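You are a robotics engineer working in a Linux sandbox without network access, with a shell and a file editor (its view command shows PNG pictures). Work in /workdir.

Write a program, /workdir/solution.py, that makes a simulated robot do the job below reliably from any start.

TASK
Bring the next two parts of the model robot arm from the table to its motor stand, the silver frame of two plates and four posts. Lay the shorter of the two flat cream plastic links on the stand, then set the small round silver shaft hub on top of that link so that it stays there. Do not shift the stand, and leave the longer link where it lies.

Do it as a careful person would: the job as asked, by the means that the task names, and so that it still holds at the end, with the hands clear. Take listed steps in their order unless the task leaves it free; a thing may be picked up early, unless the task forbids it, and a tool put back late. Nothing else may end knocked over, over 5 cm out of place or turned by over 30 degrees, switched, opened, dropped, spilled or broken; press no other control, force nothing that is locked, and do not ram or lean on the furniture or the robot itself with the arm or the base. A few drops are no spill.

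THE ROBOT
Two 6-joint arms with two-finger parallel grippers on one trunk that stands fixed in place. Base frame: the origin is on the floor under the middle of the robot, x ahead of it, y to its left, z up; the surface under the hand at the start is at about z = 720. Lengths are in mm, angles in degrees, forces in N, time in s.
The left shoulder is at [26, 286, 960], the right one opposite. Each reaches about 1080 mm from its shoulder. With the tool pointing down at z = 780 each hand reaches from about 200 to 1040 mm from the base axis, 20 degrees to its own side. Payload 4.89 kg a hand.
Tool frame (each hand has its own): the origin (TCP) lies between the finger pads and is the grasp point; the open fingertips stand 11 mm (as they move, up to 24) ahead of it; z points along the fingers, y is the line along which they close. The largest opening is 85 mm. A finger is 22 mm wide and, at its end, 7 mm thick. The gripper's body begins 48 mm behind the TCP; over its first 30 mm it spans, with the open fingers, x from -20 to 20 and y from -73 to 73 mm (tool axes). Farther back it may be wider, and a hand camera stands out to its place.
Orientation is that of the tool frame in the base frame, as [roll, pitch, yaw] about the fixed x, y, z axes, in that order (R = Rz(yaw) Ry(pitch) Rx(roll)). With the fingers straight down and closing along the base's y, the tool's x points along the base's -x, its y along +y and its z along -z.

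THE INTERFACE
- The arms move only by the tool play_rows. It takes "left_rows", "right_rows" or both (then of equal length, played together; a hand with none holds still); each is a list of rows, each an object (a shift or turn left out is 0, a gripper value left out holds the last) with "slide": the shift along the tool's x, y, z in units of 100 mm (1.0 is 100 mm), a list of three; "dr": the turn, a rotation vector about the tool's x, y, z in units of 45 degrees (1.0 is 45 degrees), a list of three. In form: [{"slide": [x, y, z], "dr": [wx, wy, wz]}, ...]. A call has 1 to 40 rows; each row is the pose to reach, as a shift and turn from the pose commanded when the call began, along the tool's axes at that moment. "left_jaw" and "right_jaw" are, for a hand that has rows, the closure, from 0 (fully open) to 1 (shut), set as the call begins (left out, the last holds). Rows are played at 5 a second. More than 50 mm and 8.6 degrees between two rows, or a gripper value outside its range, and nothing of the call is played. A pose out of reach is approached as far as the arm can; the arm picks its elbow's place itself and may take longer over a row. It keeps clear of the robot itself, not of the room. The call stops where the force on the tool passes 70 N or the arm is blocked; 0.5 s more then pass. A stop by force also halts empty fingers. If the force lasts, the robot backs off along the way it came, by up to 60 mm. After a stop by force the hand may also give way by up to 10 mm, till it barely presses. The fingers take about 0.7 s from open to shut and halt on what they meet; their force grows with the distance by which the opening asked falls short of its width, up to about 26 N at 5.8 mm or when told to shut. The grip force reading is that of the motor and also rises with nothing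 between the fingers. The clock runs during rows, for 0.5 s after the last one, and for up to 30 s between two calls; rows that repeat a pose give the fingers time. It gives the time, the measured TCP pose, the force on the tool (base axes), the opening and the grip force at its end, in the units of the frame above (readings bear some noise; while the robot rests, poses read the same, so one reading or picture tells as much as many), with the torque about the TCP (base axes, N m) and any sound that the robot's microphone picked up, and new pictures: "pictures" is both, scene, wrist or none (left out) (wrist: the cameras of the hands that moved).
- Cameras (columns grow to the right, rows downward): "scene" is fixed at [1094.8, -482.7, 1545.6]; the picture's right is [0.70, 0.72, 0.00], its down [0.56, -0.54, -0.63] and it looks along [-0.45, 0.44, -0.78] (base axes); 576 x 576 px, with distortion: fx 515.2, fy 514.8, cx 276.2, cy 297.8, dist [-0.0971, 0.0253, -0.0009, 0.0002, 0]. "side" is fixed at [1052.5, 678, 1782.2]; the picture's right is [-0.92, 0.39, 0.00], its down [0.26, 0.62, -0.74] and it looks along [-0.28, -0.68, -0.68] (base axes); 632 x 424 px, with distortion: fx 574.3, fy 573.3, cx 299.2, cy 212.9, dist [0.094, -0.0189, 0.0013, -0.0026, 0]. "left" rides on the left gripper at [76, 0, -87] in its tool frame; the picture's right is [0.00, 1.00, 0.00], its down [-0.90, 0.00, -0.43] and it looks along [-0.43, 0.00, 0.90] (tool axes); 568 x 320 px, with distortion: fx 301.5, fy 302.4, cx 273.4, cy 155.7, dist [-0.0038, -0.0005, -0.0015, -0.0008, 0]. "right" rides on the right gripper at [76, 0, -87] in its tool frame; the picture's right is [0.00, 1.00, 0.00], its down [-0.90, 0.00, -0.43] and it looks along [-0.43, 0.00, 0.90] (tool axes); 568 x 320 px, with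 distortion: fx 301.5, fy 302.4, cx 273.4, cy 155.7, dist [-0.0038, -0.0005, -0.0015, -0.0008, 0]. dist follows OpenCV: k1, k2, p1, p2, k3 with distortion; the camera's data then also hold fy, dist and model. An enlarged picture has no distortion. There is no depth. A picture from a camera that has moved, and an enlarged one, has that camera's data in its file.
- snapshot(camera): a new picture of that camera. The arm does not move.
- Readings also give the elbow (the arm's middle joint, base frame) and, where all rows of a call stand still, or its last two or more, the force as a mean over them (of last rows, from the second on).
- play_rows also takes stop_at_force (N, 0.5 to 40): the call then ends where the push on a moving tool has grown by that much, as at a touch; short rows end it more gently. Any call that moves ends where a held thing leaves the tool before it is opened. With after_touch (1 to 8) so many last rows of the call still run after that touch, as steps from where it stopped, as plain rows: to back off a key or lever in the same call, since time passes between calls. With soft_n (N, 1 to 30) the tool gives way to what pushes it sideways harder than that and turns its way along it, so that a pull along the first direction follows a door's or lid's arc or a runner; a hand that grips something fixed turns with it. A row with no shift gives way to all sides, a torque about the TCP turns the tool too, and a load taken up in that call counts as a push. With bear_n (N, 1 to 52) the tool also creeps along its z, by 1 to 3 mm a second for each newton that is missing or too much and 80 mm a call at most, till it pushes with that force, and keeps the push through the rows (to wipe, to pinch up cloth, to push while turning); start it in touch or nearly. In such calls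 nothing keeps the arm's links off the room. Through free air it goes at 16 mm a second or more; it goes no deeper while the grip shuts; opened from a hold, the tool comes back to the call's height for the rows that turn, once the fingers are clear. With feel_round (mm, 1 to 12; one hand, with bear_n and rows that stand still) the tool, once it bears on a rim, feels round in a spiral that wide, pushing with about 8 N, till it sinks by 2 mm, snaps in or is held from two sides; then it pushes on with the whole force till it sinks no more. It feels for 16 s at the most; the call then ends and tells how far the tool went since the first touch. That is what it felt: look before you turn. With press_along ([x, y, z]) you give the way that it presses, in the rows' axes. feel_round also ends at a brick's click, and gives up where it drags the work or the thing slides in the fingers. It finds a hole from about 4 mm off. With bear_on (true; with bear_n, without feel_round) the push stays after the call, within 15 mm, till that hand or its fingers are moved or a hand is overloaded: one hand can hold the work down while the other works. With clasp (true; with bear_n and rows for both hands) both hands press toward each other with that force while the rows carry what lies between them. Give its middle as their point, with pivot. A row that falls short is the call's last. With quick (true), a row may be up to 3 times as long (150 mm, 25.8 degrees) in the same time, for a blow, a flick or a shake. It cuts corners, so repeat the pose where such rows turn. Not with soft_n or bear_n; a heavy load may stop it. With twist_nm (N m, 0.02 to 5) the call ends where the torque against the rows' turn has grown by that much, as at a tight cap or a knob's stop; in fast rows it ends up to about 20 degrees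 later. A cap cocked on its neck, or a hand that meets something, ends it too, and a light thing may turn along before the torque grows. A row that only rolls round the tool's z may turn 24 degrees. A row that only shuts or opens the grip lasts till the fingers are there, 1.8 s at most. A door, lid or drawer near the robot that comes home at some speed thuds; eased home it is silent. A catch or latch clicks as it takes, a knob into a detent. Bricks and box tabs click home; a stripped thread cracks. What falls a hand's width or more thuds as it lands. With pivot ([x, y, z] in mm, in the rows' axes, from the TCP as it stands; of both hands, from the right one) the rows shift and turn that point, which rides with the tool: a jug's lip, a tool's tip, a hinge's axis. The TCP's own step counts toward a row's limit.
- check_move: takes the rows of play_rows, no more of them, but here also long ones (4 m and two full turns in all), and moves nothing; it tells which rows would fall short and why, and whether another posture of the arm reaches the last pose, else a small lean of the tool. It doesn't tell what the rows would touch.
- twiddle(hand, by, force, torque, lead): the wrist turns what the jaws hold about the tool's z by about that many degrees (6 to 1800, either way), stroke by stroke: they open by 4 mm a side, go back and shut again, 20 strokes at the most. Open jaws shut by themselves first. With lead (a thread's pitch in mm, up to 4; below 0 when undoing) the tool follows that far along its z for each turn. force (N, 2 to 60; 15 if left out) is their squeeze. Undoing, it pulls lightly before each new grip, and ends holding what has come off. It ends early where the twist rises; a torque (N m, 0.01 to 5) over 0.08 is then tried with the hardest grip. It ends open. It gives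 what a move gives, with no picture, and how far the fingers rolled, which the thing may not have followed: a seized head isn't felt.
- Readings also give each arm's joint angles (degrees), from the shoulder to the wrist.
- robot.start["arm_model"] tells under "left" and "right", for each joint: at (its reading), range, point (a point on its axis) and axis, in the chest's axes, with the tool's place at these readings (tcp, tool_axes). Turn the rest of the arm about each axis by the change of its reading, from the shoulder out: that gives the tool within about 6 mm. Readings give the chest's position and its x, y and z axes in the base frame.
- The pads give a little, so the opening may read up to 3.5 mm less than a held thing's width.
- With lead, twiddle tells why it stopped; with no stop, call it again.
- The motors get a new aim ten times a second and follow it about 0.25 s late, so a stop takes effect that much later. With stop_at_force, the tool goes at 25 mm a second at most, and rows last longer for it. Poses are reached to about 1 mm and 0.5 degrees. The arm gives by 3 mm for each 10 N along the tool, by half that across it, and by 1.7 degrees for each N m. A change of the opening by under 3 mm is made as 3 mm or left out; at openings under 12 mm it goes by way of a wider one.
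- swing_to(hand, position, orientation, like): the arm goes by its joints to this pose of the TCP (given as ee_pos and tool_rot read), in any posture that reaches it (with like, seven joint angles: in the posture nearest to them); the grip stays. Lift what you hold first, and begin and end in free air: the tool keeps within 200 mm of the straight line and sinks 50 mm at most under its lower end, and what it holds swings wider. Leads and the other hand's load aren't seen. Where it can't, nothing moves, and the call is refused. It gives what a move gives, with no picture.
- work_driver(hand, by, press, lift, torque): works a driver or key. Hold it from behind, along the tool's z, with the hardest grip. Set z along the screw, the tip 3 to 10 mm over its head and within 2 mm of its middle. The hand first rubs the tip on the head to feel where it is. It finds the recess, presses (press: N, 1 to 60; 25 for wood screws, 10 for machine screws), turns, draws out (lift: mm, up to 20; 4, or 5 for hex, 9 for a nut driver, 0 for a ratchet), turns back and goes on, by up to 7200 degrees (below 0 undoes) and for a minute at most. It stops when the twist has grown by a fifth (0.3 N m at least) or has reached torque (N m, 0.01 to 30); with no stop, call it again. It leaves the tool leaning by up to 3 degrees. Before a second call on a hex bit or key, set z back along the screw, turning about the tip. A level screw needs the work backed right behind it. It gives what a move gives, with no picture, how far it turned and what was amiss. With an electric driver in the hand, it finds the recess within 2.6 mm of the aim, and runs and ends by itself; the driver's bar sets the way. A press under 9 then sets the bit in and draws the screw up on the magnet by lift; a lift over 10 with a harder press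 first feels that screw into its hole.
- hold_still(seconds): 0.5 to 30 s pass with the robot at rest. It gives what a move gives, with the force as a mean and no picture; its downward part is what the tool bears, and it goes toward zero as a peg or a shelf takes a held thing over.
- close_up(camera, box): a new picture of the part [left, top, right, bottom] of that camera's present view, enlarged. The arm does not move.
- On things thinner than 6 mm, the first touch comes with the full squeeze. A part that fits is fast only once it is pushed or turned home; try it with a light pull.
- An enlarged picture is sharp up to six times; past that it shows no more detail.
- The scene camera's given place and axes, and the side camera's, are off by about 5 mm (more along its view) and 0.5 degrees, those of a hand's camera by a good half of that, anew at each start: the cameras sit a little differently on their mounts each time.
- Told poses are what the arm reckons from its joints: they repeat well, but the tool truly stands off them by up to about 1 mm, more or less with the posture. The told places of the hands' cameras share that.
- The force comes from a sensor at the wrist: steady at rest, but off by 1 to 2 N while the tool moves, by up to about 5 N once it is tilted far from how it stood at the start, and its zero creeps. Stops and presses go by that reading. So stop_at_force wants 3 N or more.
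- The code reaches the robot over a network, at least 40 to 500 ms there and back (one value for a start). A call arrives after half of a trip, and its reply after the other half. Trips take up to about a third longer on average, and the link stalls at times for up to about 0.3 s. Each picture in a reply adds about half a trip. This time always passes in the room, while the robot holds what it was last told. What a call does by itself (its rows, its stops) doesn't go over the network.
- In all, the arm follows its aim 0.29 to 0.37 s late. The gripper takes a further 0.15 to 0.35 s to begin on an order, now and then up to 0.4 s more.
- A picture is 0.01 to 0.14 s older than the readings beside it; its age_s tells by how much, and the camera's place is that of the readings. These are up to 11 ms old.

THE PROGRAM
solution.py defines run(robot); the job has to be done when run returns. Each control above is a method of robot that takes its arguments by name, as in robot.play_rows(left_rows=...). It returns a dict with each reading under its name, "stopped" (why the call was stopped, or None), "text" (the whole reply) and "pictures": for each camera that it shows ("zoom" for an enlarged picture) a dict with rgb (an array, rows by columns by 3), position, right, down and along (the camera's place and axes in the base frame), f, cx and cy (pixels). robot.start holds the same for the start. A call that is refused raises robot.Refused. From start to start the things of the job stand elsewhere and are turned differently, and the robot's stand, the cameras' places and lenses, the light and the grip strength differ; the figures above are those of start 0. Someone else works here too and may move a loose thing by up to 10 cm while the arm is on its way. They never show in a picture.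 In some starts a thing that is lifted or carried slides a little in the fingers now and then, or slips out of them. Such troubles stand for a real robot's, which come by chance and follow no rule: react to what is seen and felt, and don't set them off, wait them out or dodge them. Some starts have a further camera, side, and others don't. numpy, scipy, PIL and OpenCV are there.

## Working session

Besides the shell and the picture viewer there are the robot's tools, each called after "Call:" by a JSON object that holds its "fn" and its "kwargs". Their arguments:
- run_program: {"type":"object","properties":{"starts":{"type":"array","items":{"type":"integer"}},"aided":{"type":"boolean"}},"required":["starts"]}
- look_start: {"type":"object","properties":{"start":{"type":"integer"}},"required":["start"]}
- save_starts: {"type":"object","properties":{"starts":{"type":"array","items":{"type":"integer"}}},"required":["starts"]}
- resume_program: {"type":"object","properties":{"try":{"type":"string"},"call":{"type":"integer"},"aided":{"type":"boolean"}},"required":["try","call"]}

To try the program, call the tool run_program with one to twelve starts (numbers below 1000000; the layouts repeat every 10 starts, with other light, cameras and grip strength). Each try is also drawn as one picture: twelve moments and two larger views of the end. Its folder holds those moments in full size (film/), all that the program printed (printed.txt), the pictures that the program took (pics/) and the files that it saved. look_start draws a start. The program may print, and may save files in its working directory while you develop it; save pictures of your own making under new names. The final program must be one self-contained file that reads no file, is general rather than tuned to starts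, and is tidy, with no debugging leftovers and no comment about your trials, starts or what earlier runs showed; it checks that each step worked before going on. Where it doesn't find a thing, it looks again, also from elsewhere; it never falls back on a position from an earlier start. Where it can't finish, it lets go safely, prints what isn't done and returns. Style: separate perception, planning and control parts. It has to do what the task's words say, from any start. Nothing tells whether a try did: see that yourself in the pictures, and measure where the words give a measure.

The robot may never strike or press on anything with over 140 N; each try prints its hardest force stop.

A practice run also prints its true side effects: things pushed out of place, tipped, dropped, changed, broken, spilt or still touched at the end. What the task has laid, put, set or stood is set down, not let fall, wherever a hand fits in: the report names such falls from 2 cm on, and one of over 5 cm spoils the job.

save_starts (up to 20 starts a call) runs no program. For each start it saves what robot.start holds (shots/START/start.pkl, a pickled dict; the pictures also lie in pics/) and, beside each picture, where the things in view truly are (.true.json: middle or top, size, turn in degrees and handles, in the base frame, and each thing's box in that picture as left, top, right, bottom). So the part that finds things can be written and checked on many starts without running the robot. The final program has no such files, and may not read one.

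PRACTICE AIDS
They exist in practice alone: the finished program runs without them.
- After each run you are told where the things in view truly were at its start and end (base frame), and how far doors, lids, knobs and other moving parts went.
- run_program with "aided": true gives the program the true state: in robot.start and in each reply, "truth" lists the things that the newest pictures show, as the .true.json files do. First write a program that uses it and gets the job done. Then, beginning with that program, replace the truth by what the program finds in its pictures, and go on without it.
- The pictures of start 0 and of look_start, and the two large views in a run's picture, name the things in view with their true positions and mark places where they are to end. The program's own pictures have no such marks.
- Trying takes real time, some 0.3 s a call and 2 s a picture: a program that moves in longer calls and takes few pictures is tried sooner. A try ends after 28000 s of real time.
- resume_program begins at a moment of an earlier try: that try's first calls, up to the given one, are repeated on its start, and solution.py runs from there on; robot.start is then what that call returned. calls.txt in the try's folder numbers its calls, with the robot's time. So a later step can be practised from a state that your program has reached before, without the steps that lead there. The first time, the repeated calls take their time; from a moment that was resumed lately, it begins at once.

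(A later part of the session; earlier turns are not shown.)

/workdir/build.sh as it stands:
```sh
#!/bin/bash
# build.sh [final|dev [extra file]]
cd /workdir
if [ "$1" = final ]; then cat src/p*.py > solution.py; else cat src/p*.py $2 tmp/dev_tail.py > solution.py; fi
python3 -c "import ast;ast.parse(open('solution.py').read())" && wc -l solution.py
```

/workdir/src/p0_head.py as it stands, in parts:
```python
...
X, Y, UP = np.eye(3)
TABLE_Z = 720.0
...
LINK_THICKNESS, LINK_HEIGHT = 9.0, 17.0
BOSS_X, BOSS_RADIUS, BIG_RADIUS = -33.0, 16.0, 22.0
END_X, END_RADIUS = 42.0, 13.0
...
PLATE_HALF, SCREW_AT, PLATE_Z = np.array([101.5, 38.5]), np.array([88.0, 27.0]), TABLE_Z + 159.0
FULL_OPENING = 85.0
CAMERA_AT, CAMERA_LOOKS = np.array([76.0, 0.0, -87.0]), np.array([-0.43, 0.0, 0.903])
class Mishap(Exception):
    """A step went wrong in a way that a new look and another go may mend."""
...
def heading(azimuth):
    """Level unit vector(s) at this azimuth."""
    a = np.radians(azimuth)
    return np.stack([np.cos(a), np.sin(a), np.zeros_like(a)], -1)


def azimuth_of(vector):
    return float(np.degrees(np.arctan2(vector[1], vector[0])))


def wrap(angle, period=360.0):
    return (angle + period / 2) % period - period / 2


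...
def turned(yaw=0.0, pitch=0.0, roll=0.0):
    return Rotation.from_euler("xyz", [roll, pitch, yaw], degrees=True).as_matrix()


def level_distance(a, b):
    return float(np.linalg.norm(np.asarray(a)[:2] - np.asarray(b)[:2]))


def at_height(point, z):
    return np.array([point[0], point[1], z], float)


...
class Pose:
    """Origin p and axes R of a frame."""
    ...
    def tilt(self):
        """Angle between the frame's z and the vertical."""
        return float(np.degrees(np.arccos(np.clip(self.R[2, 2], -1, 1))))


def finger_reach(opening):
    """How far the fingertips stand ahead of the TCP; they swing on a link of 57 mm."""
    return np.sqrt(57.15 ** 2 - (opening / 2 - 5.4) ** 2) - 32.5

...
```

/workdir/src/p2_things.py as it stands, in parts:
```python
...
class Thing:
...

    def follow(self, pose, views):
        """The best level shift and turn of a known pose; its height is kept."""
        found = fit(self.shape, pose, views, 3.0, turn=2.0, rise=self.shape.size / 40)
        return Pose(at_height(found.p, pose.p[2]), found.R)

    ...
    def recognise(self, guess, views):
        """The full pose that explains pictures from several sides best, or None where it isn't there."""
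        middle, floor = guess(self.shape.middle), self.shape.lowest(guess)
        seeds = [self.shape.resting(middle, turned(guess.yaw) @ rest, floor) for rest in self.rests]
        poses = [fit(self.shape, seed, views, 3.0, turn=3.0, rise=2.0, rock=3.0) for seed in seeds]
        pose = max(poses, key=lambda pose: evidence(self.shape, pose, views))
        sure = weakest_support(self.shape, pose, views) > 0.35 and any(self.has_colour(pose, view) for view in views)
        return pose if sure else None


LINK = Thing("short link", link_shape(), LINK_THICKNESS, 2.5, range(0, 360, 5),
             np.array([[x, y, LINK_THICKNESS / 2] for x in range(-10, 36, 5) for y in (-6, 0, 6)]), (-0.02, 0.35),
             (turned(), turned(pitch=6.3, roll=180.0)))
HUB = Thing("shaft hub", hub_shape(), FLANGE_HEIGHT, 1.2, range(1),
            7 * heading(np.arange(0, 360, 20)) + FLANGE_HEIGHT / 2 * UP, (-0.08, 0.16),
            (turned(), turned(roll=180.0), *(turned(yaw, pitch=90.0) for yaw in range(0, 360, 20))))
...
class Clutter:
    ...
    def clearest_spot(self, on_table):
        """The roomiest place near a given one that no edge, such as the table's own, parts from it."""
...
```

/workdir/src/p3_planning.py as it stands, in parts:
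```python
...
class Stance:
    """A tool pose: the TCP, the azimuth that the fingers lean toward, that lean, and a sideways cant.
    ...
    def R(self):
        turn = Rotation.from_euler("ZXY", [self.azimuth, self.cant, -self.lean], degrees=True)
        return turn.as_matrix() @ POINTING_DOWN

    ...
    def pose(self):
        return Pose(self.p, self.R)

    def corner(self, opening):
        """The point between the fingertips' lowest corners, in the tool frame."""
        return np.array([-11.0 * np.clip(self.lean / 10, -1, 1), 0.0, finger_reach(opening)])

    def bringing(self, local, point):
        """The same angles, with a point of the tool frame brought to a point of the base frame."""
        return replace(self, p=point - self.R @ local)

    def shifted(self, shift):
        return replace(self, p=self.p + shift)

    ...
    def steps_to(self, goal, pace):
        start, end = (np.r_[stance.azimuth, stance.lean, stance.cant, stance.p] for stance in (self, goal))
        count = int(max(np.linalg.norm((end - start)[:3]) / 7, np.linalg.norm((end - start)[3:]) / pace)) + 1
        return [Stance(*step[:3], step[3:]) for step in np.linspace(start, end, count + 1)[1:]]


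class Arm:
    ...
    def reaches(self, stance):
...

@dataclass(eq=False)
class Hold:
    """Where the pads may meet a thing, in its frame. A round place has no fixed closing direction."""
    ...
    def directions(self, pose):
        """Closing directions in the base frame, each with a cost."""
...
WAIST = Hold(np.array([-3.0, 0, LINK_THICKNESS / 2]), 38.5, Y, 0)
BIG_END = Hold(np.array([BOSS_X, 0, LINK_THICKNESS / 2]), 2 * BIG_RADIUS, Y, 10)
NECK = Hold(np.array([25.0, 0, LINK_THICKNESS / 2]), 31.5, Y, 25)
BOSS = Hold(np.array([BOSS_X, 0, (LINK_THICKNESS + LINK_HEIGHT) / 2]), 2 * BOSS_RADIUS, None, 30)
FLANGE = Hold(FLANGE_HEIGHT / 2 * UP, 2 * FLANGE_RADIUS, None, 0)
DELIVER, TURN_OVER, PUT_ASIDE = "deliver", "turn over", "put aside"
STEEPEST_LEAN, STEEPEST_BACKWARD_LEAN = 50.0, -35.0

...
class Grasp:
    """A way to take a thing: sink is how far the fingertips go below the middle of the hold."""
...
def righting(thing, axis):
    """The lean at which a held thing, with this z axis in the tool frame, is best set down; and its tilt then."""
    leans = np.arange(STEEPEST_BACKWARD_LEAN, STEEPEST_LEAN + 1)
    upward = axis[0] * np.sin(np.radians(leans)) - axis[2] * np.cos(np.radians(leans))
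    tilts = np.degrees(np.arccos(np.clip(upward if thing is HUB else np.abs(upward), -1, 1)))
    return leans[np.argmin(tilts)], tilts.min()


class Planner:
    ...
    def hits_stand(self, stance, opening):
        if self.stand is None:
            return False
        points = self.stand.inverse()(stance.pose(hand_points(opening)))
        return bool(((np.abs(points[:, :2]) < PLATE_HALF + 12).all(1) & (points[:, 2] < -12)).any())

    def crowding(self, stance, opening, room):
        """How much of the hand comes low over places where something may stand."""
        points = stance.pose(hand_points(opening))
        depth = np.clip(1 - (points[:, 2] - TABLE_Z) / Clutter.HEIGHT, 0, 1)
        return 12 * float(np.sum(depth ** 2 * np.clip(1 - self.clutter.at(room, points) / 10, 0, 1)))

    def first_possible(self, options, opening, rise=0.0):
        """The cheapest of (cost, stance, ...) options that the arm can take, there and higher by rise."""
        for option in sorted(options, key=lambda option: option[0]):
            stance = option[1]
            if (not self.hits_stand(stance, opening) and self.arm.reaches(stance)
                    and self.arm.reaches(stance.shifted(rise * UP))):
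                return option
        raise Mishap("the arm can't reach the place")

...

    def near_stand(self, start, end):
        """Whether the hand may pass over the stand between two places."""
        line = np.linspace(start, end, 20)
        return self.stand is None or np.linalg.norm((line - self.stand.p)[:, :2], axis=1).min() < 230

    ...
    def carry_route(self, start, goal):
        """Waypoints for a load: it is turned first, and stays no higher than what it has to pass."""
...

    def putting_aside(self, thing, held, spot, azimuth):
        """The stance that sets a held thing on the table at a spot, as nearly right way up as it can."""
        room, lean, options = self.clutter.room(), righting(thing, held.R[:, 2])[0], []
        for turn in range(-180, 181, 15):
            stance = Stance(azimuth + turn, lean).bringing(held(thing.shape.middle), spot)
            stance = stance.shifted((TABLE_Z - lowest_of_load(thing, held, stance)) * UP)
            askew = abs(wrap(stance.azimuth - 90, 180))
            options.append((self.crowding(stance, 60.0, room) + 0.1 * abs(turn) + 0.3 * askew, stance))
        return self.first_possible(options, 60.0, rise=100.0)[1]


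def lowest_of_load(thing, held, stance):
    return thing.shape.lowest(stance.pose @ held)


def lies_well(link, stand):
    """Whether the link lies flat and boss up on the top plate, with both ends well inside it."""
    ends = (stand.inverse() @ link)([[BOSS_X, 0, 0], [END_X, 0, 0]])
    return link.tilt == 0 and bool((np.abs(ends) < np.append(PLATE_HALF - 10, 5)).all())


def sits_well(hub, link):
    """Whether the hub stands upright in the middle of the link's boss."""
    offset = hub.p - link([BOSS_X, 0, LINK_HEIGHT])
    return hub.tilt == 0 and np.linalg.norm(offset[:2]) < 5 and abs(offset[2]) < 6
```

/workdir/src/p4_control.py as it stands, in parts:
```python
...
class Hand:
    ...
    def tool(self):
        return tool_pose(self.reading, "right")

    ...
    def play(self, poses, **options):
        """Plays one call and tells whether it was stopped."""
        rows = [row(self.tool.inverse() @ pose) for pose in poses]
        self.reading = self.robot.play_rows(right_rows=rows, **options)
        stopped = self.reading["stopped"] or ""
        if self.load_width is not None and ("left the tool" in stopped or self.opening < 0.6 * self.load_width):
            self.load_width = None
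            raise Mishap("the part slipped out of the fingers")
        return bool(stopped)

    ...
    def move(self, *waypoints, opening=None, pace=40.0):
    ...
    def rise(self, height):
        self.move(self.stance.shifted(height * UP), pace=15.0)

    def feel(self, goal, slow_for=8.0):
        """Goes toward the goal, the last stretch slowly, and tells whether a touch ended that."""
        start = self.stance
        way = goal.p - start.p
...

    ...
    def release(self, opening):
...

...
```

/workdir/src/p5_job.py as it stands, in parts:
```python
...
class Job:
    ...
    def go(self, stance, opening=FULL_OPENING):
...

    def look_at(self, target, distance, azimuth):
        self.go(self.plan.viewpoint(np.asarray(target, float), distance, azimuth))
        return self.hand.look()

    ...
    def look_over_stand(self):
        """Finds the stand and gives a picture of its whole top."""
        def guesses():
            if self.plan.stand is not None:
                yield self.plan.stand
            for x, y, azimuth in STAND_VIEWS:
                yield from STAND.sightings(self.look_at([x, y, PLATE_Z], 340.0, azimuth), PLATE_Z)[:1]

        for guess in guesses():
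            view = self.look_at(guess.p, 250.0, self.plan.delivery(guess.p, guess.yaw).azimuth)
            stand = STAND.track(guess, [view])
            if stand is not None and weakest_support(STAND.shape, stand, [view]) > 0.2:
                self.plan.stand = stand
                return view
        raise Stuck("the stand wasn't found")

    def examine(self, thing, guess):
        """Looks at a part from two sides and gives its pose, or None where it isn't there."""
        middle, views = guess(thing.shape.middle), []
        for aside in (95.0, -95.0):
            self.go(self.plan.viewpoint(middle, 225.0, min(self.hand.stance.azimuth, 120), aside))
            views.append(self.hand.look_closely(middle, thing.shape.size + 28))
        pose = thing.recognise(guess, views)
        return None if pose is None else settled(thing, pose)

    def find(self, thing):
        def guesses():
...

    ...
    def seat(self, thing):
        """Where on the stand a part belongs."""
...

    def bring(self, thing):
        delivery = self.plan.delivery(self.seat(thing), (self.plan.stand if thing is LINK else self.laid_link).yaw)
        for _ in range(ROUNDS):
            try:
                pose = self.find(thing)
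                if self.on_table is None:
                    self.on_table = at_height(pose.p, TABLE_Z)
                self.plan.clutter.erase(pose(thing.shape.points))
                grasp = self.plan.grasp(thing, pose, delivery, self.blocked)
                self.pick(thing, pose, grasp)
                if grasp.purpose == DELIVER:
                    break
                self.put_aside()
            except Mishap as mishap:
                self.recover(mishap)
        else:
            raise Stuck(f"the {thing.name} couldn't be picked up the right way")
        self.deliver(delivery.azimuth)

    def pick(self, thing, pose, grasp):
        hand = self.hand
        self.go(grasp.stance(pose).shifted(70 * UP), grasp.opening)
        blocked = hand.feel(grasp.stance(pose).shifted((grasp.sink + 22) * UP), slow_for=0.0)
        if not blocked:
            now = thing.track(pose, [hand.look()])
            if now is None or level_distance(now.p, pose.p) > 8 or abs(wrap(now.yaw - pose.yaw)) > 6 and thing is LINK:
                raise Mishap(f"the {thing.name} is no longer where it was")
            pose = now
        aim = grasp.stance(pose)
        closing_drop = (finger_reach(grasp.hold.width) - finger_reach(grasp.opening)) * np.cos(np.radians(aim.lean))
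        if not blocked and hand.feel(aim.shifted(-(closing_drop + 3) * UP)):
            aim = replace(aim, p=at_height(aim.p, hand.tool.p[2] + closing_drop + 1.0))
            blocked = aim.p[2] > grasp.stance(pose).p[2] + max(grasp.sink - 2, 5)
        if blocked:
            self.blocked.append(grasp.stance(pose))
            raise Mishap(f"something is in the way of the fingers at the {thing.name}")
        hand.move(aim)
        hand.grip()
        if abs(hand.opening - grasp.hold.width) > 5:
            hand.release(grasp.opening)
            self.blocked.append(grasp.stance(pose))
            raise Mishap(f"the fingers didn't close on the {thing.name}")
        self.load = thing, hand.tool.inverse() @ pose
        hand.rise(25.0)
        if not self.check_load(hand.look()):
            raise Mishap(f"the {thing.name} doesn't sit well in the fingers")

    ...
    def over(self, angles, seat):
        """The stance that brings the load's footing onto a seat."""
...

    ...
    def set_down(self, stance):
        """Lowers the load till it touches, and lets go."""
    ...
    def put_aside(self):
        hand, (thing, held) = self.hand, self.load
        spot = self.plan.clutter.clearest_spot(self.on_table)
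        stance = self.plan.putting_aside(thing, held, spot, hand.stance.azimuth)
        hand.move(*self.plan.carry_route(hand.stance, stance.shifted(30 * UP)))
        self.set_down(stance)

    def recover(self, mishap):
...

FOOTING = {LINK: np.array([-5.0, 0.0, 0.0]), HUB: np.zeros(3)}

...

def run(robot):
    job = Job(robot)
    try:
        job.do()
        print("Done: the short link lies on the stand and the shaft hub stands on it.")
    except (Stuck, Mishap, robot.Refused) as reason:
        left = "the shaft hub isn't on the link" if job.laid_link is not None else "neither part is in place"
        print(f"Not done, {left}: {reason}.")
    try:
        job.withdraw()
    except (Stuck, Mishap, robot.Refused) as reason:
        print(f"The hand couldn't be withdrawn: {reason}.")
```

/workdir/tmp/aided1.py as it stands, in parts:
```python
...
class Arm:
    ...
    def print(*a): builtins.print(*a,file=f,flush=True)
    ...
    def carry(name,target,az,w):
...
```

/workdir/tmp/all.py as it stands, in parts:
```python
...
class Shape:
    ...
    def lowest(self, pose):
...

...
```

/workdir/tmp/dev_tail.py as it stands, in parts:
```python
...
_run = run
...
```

View /workdir/runs/007_start20/film.png

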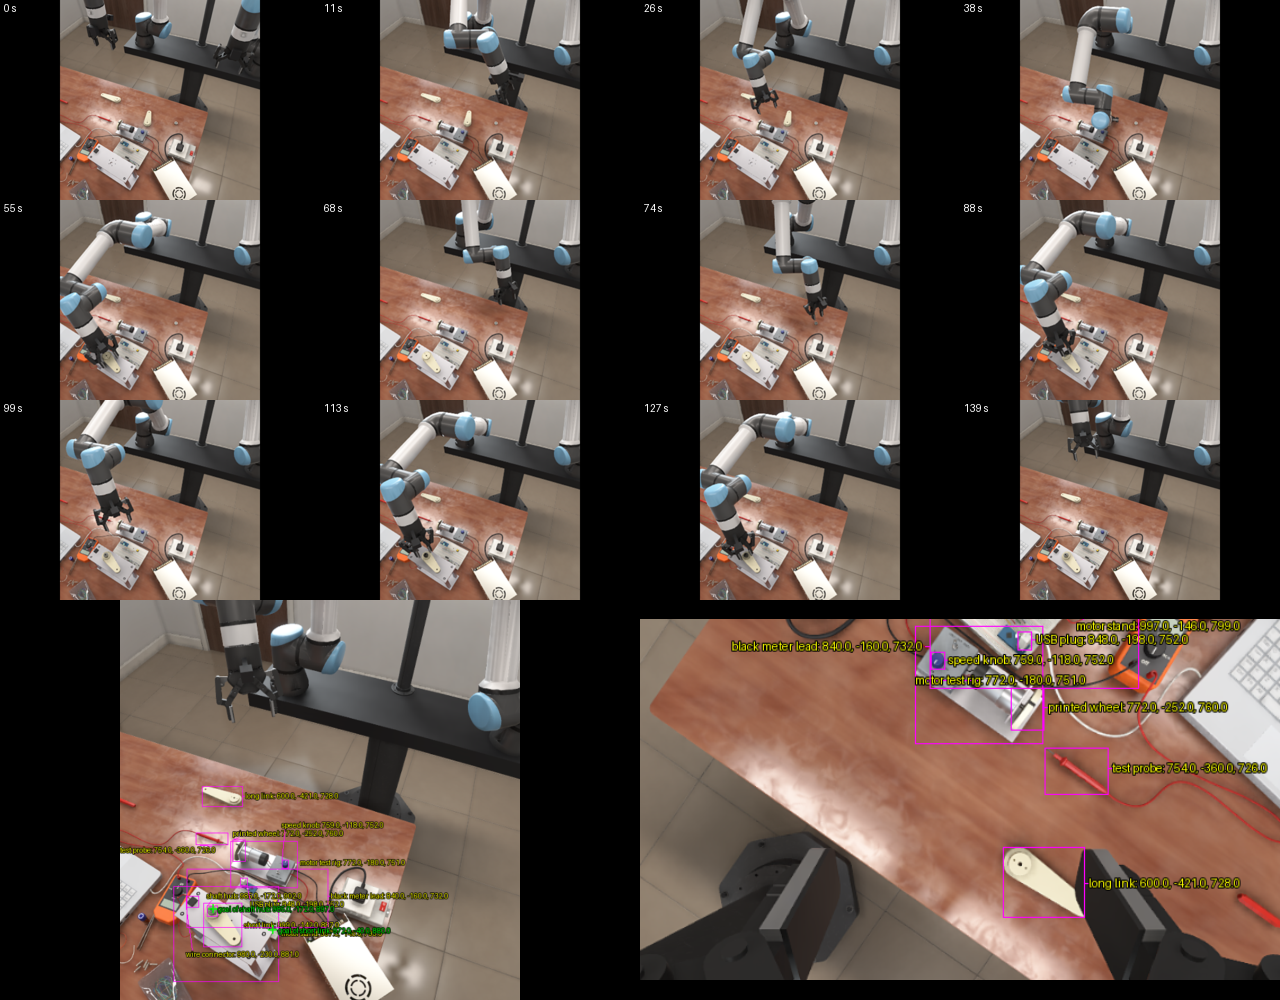

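```bash
cd /workdir; python3 - <<'E'
def sub(f,*pairs):
    s=open(f).read()
    for a,b in pairs:
        assert s.count(a)>=1,(f,a)
        s=s.replace(a,b)
    open(f,'w').write(s)
open('tmp/ed.py','w').write('''def sub(f,*pairs):
    f='/workdir/'+f; s=open(f).read()
    for a,b in pairs:
        assert s.count(a)>=1,(f,a)
        s=s.replace(a,b)
    open(f,'w').write(s)
def between(f,a,b,new):
    f='/workdir/'+f; s=open(f).read(); i=s.index(a); j=s.index(b,i) if b else len(s)
    open(f,'w').write(s[:i]+new+s[j:])
''')
import sys; sys.path.insert(0,'tmp')
from ed import *
sub('src/p0_head.py',('''        return float(np.degrees(np.arccos(np.clip(self.R[2, 2], -1, 1))))
''','''        return float(np.degrees(np.arccos(np.clip(self.R[2, 2], -1, 1))))

    @property
    def upright(self):
        return self.tilt < 0.1
'''))
between('src/p3_planning.py','    def first_possible(','    def near_stand(','''    def first_possible(self, options, opening):
        """Of options (cost, result, stances that it needs), the cheapest result that is possible, or None."""
        for _, result, stances in sorted(options, key=lambda option: option[0]):
            if all(not self.hits_stand(stance, opening) and self.arm.reaches(stance) for stance in stances):
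                return result
        return None

    def viewpoint(self, target, distance, azimuth, aside=0.0):
        """A stance whose camera has the target in the clear upper middle of its picture, or aside of it."""
        options = []
        for turn, lean, farther in product(range(-180, 181, 15), (25, 35, 45, 55), (0, 60, 150)):
            sight = CAMERA_AT + (distance + farther) * (CAMERA_LOOKS + 0.1 * X) + aside * Y
            stance = Stance(azimuth + turn, lean).bringing(sight, target)
            options.append((0.3 * abs(turn) + lean + 0.3 * farther, stance, [stance]))
        return self.first_possible(options, FULL_OPENING)

    def delivery(self, seat, along):
        """The least leaning angles at which the hand reaches a seat, heading about along what bears it."""
        options = []
        for azimuth, lean in product(range(20, 341, 5), range(25, 61, 5)):
            askew, angles = abs(wrap(azimuth - along, 180)), Stance(azimuth, lean)
            stance = angles.bringing(angles.corner(WAIST.width), seat + 8 * heading(azimuth))
            options.append((lean + max(0.2 * askew, askew - 16), angles, [stance.shifted(55 * UP), stance]))
        return self.first_possible(options, FULL_OPENING)

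    def grasp(self, thing, pose, delivery, failed):
        """The best grasp; failed lists the stances at which grasps went wrong before."""
        room, options = self.clutter.room(), []
        for grasp, cost in self.grasp_options(thing, pose, delivery):
            stance = grasp.stance(pose)
            cost += self.crowding(stance, grasp.opening, room) + 0.05 * abs(stance.azimuth - delivery.azimuth)
            cost += sum(100 for other in failed if np.linalg.norm(other.p - stance.p) < 12
                        and abs(wrap(other.azimuth - stance.azimuth, 180)) < 25)
            options.append((cost, grasp, [stance, stance.shifted(55 * UP)]))
        return self.first_possible(options, 60.0)

    def grasp_options(self, thing, pose, delivery):
        holds = [FLANGE] if thing is HUB else [WAIST, BIG_END, NECK] + [BOSS] * (pose.tilt < 20)
        leans = {STEEPEST_BACKWARD_LEAN, 0.0, 25.0, delivery.lean, STEEPEST_LEAN}
        far_boss = self.stand.p + LINK_HEIGHT * UP + (FOOTING[LINK][0] - BOSS_X) * heading(delivery.azimuth)
        either_way = thing is HUB or self.delivery(far_boss, delivery.azimuth) is not None
        for hold in holds:
            floor = pose([BOSS_X, 0, LINK_THICKNESS])[2] if hold is BOSS else thing.shape.lowest(pose)
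            sink = min(pose(hold.centre)[2] - floor - 0.4, 13.0)
            for (across, slew), way, lean in product(hold.directions(pose), range(-1, 4), leans):
                across = across * (-1) ** way
                azimuth = wrap(azimuth_of(across) + 90 - 180 * way) + 180 * way
                angles = Stance(azimuth, lean, float(np.clip(-np.degrees(np.arcsin(across[2])), -30, 30)))
                boss_near = heading(azimuth) @ pose.R[:, 0] > 0
                if pose.upright and lean == delivery.lean and hold is not BOSS and (either_way or boss_near):
                    purpose, cost = DELIVER, 0.0
                elif pose.tilt > 165 and lean == STEEPEST_LEAN and hold is BIG_END and boss_near:
                    purpose, cost = TURN_OVER, 0.0
                else:
                    purpose = PUT_ASIDE
                    cost = 60 + 0.1 * abs(lean) + 0.5 * righting(thing, angles.R.T @ pose.R[:, 2])[1]
                if -20 < azimuth < 400:
                    yield Grasp(hold, angles, sink, purpose), cost + hold.cost + slew

''')
between('src/p3_planning.py','    def putting_aside(','def lowest_of_load(','''    def cheapest_turn(self, stances_for, azimuth):
        """Of the stances that a job on the table needs at each azimuth, the best; sideways is preferred."""
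        room, options = self.clutter.room(), []
        for turn in range(-180, 181, 15):
            stances = stances_for(azimuth + turn)
            cost = 0.1 * abs(turn) + 0.3 * abs(wrap(azimuth + turn - 90, 180))
            options.append((cost + self.crowding(stances[-1], 60.0, room), stances, stances))
        return self.first_possible(options, 60.0)

    def putting_aside(self, thing, held, spot, azimuth):
        """Stances above and at the spot where a held thing is set down, as nearly right way up as can be."""
        def stances_for(azimuth):
            stance = Stance(azimuth, righting(thing, held.R[:, 2])[0]).bringing(held(thing.shape.middle), spot)
            stance = stance.shifted((TABLE_Z - lowest_of_load(thing, held, stance)) * UP)
            return [stance.shifted(30 * UP), stance]
        return self.cheapest_turn(stances_for, azimuth)

    def turning_over(self, pivot, spot, azimuth):
        """Stances for a link held upside down at its big end: level, swung past upright, and laid back."""
        def stances_for(azimuth):
            high, low = spot - 13 * heading(azimuth) + 112 * UP, spot + 45 * heading(azimuth) + 14 * UP
            return [Stance(azimuth, STEEPEST_LEAN).bringing(pivot, high),
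                    Stance(azimuth, -STEEPEST_LEAN).bringing(pivot, high), Stance(azimuth, -20.0).bringing(pivot, low)]
        return self.cheapest_turn(stances_for, azimuth)


def laying_back(start, pivot):
    """The arc that lowers the big end of a link whose tip stands on the table, while it swivels in the fingers."""
    length, place = END_X + END_RADIUS - BOSS_X, start.pose(pivot)
    end = Stance(start.azimuth, -20.0)
    end_height = (end.R @ (pivot - end.corner(BIG_END.width)))[2] + 2
    first, last = np.arcsin(np.clip(np.array([place[2] - TABLE_Z, end_height]) / length, 0, 0.96))
    tip = at_height(place - length * np.cos(first) * heading(start.azimuth), TABLE_Z)
    arc = []
    for angle in np.linspace(first, last, 22)[1:]:
        lean = np.interp(np.degrees(angle), [np.degrees(last), 45.0], [end.lean, start.lean])
        place = tip + (length - 1) * (np.cos(angle) * heading(start.azimuth) + np.sin(angle) * UP)
        arc.append(Stance(start.azimuth, lean).bringing(pivot, place))
    return arc


''')
sub('src/p3_planning.py',("STEEPEST_LEAN, STEEPEST_BACKWARD_LEAN = 50.0, -35.0","STEEPEST_LEAN, STEEPEST_BACKWARD_LEAN = 55.0, -35.0\n# The point of each part that goes onto the middle of its seat.\nFOOTING = {LINK: np.array([-5.0, 0.0, 0.0]), HUB: np.zeros(3)}"),
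    ("link.tilt == 0 and","link.upright and"),("hub.tilt == 0 and","hub.upright and"))
between('src/p5_job.py','FOOTING = {','def run(','''def needed(plan):
    if plan is None:
        raise Mishap("the arm doesn't reach there")
    return plan


''')
sub('src/p2_things.py',("        return pose if sure else None\n",'''        return self.settled(pose) if sure else None

    def settled(self, pose):
        """A pose that is upright, or on a known surface, but for the error of measuring, made exactly so."""
        if pose.tilt > 2 + 100 / self.shape.size:
            return pose
        origin = pose(self.shape.middle) - turned(pose.yaw) @ self.shape.middle
        floor = min(FLOORS, key=lambda floor: abs(floor - origin[2]))
        return Pose(at_height(origin, floor) if abs(floor - origin[2]) < 4 else origin, turned(pose.yaw))
'''),("@dataclass(eq=False)\nclass Thing:","FLOORS = (TABLE_Z, PLATE_Z, PLATE_Z + LINK_THICKNESS, PLATE_Z + LINK_HEIGHT)\n\n\n@dataclass(eq=False)\nclass Thing:"))
sub('src/p5_job.py',
 ("        pose = thing.recognise(guess, views)\n        return None if pose is None else settled(thing, pose)\n","        return thing.recognise(guess, views)\n"),
 ("self.go(self.plan.viewpoint(np.asarray(target, float), distance, azimuth))","self.go(needed(self.plan.viewpoint(np.asarray(target, float), distance, azimuth)))"),
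 ("self.go(self.plan.viewpoint(middle, 225.0, min(self.hand.stance.azimuth, 120), aside))","self.go(needed(self.plan.viewpoint(middle, 225.0, min(self.hand.stance.azimuth, 120), aside)))"),
 ("self.plan.delivery(guess.p, guess.yaw).azimuth)","needed(self.plan.delivery(guess.p, guess.yaw)).azimuth)"),
 ("delivery = self.plan.delivery(self.seat(thing), (self.plan.stand if thing is LINK else self.laid_link).yaw)","delivery = needed(self.plan.delivery(self.seat(thing), (self.plan.stand if thing is LINK else self.laid_link).yaw))"),
 ("grasp = self.plan.grasp(thing, pose, delivery, self.blocked)","grasp = needed(self.plan.grasp(thing, pose, delivery, self.blocked))"),
 ("                    break\n                self.put_aside()\n","                    break\n                if grasp.purpose == TURN_OVER:\n                    self.turn_over()\n                else:\n                    self.put_aside()\n"),
 ("closing_drop + 1.0))","closing_drop + 0.2))"),
 ("grasp.stance(pose).shifted(70 * UP)","grasp.stance(pose).shifted((55 if pose.p[2] > PLATE_Z - 20 else 75) * UP)"),
 ('''        stance = self.plan.putting_aside(thing, held, spot, hand.stance.azimuth)
        hand.move(*self.plan.carry_route(hand.stance, stance.shifted(30 * UP)))
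        self.set_down(stance)
''','''        above, down = needed(self.plan.putting_aside(thing, held, spot, hand.stance.azimuth))
        hand.move(*self.plan.carry_route(hand.stance, replace(above, lean=hand.stance.lean).shifted(20 * UP)), above)
        self.set_down(down)

    def turn_over(self):
        """Swings the link past upright, stands its tip on the table and lays it back on its flat face."""
        hand, held = self.hand, self.load[1]
        pivot, spot = held(BIG_END.centre), self.plan.clutter.clearest_spot(self.on_table)
        level, hanging, _ = needed(self.plan.turning_over(pivot, spot, hand.stance.azimuth))
        hand.move(*self.plan.carry_route(hand.stance, level), hanging)
        hand.feel(hanging.shifted((TABLE_Z - 4 - lowest_of_load(LINK, held, hanging)) * UP), slow_for=14.0)
        hand.follow(laying_back(hand.stance, pivot), stop_at_force=18.0)
        yaw = hand.stance.azimuth + 180
        self.guesses[LINK] = [Pose(at_height(hand.tool(pivot) - BOSS_X * heading(yaw), TABLE_Z), turned(yaw))]
        self.load = None
        hand.release(hand.opening + 16)
        hand.rise(35.0)
'''))
between('src/p4_control.py','        stopped = self.reading["stopped"] or ""','    def follow(','''        stopped = bool(self.reading["stopped"])
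        if stopped and self.load_width is not None and "left the tool" in self.reading["stopped"]:
            self.reading = self.robot.play_rows(right_rows=[{}] * 3)
        if self.load_width is not None and self.opening < 0.4 * self.load_width:
            self.load_width = None
            raise Mishap("the part slipped out of the fingers")
        return stopped

''')
E
cat > tmp/drop.py <<'E'


def test(robot):
    """Practice only: lets a part fall on purpose at a random moment of its first carry."""
    rnd = np.random.default_rng(int(abs(np.sum(robot.start['pictures']['scene']['position'])) * 1000))
    victim = {'link': LINK, 'hub': HUB}[VICTIM] if VICTIM else (LINK, HUB)[rnd.integers(2)]
    deliver = Job.deliver; state = {'done': False}
    def patched(job, azimuth):
        hand, thing = job.hand, job.load[0]
        if thing is not victim or state['done']:
            return deliver(job, azimuth)
        state['done'] = True
        angles = Stance(azimuth, hand.stance.lean)
        base = job.plan.stand if thing is LINK else job.laid_link
        lookout = job.over(angles, at_height(base.p - 33 * heading(azimuth), job.seat(thing)[2] + 18))
        path = [hand.stance]
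        for w in job.plan.carry_route(hand.stance, lookout):
            st = path[-1].steps_to(w, 40.)
            if len(st) > 1 or np.linalg.norm(w.p - path[-1].p) > 2: path += st
        d = np.array([level_distance(s.p, lookout.p) for s in path])
        k = int(np.argmin(np.abs(d - rnd.uniform(*SPAN)) - 1e-3 * np.arange(len(d))))
        hand.follow(path[1:k + 1] or [path[0]])
        hand.load_width = None
        tip = rnd.uniform(-1, 1, 2) * TIP
        if TIP: hand.move(replace(path[k], lean=path[k].lean + tip[0], cant=tip[1]))
        hand.follow([hand.stance] + ([] if TIP else path[k + 1:k + 3]), right_jaw=1 - (hand.opening + 8) / 85)
        hand.play([hand.tool] * 5)
        t = [t for t in robot.snapshot(camera='scene').get('truth', []) if t['name'] == thing.name]
        print('dropped', thing.name, 'at', path[k].p.round(), '->', [(x['centre'], x['yaw'], x['tilt']) for x in t])
        raise Mishap('dropped on purpose')
    Job.deliver = patched
    try: _run(robot)
    finally: Job.deliver = deliver
E
./build.sh dev
```

```text
1301 solution.py
```

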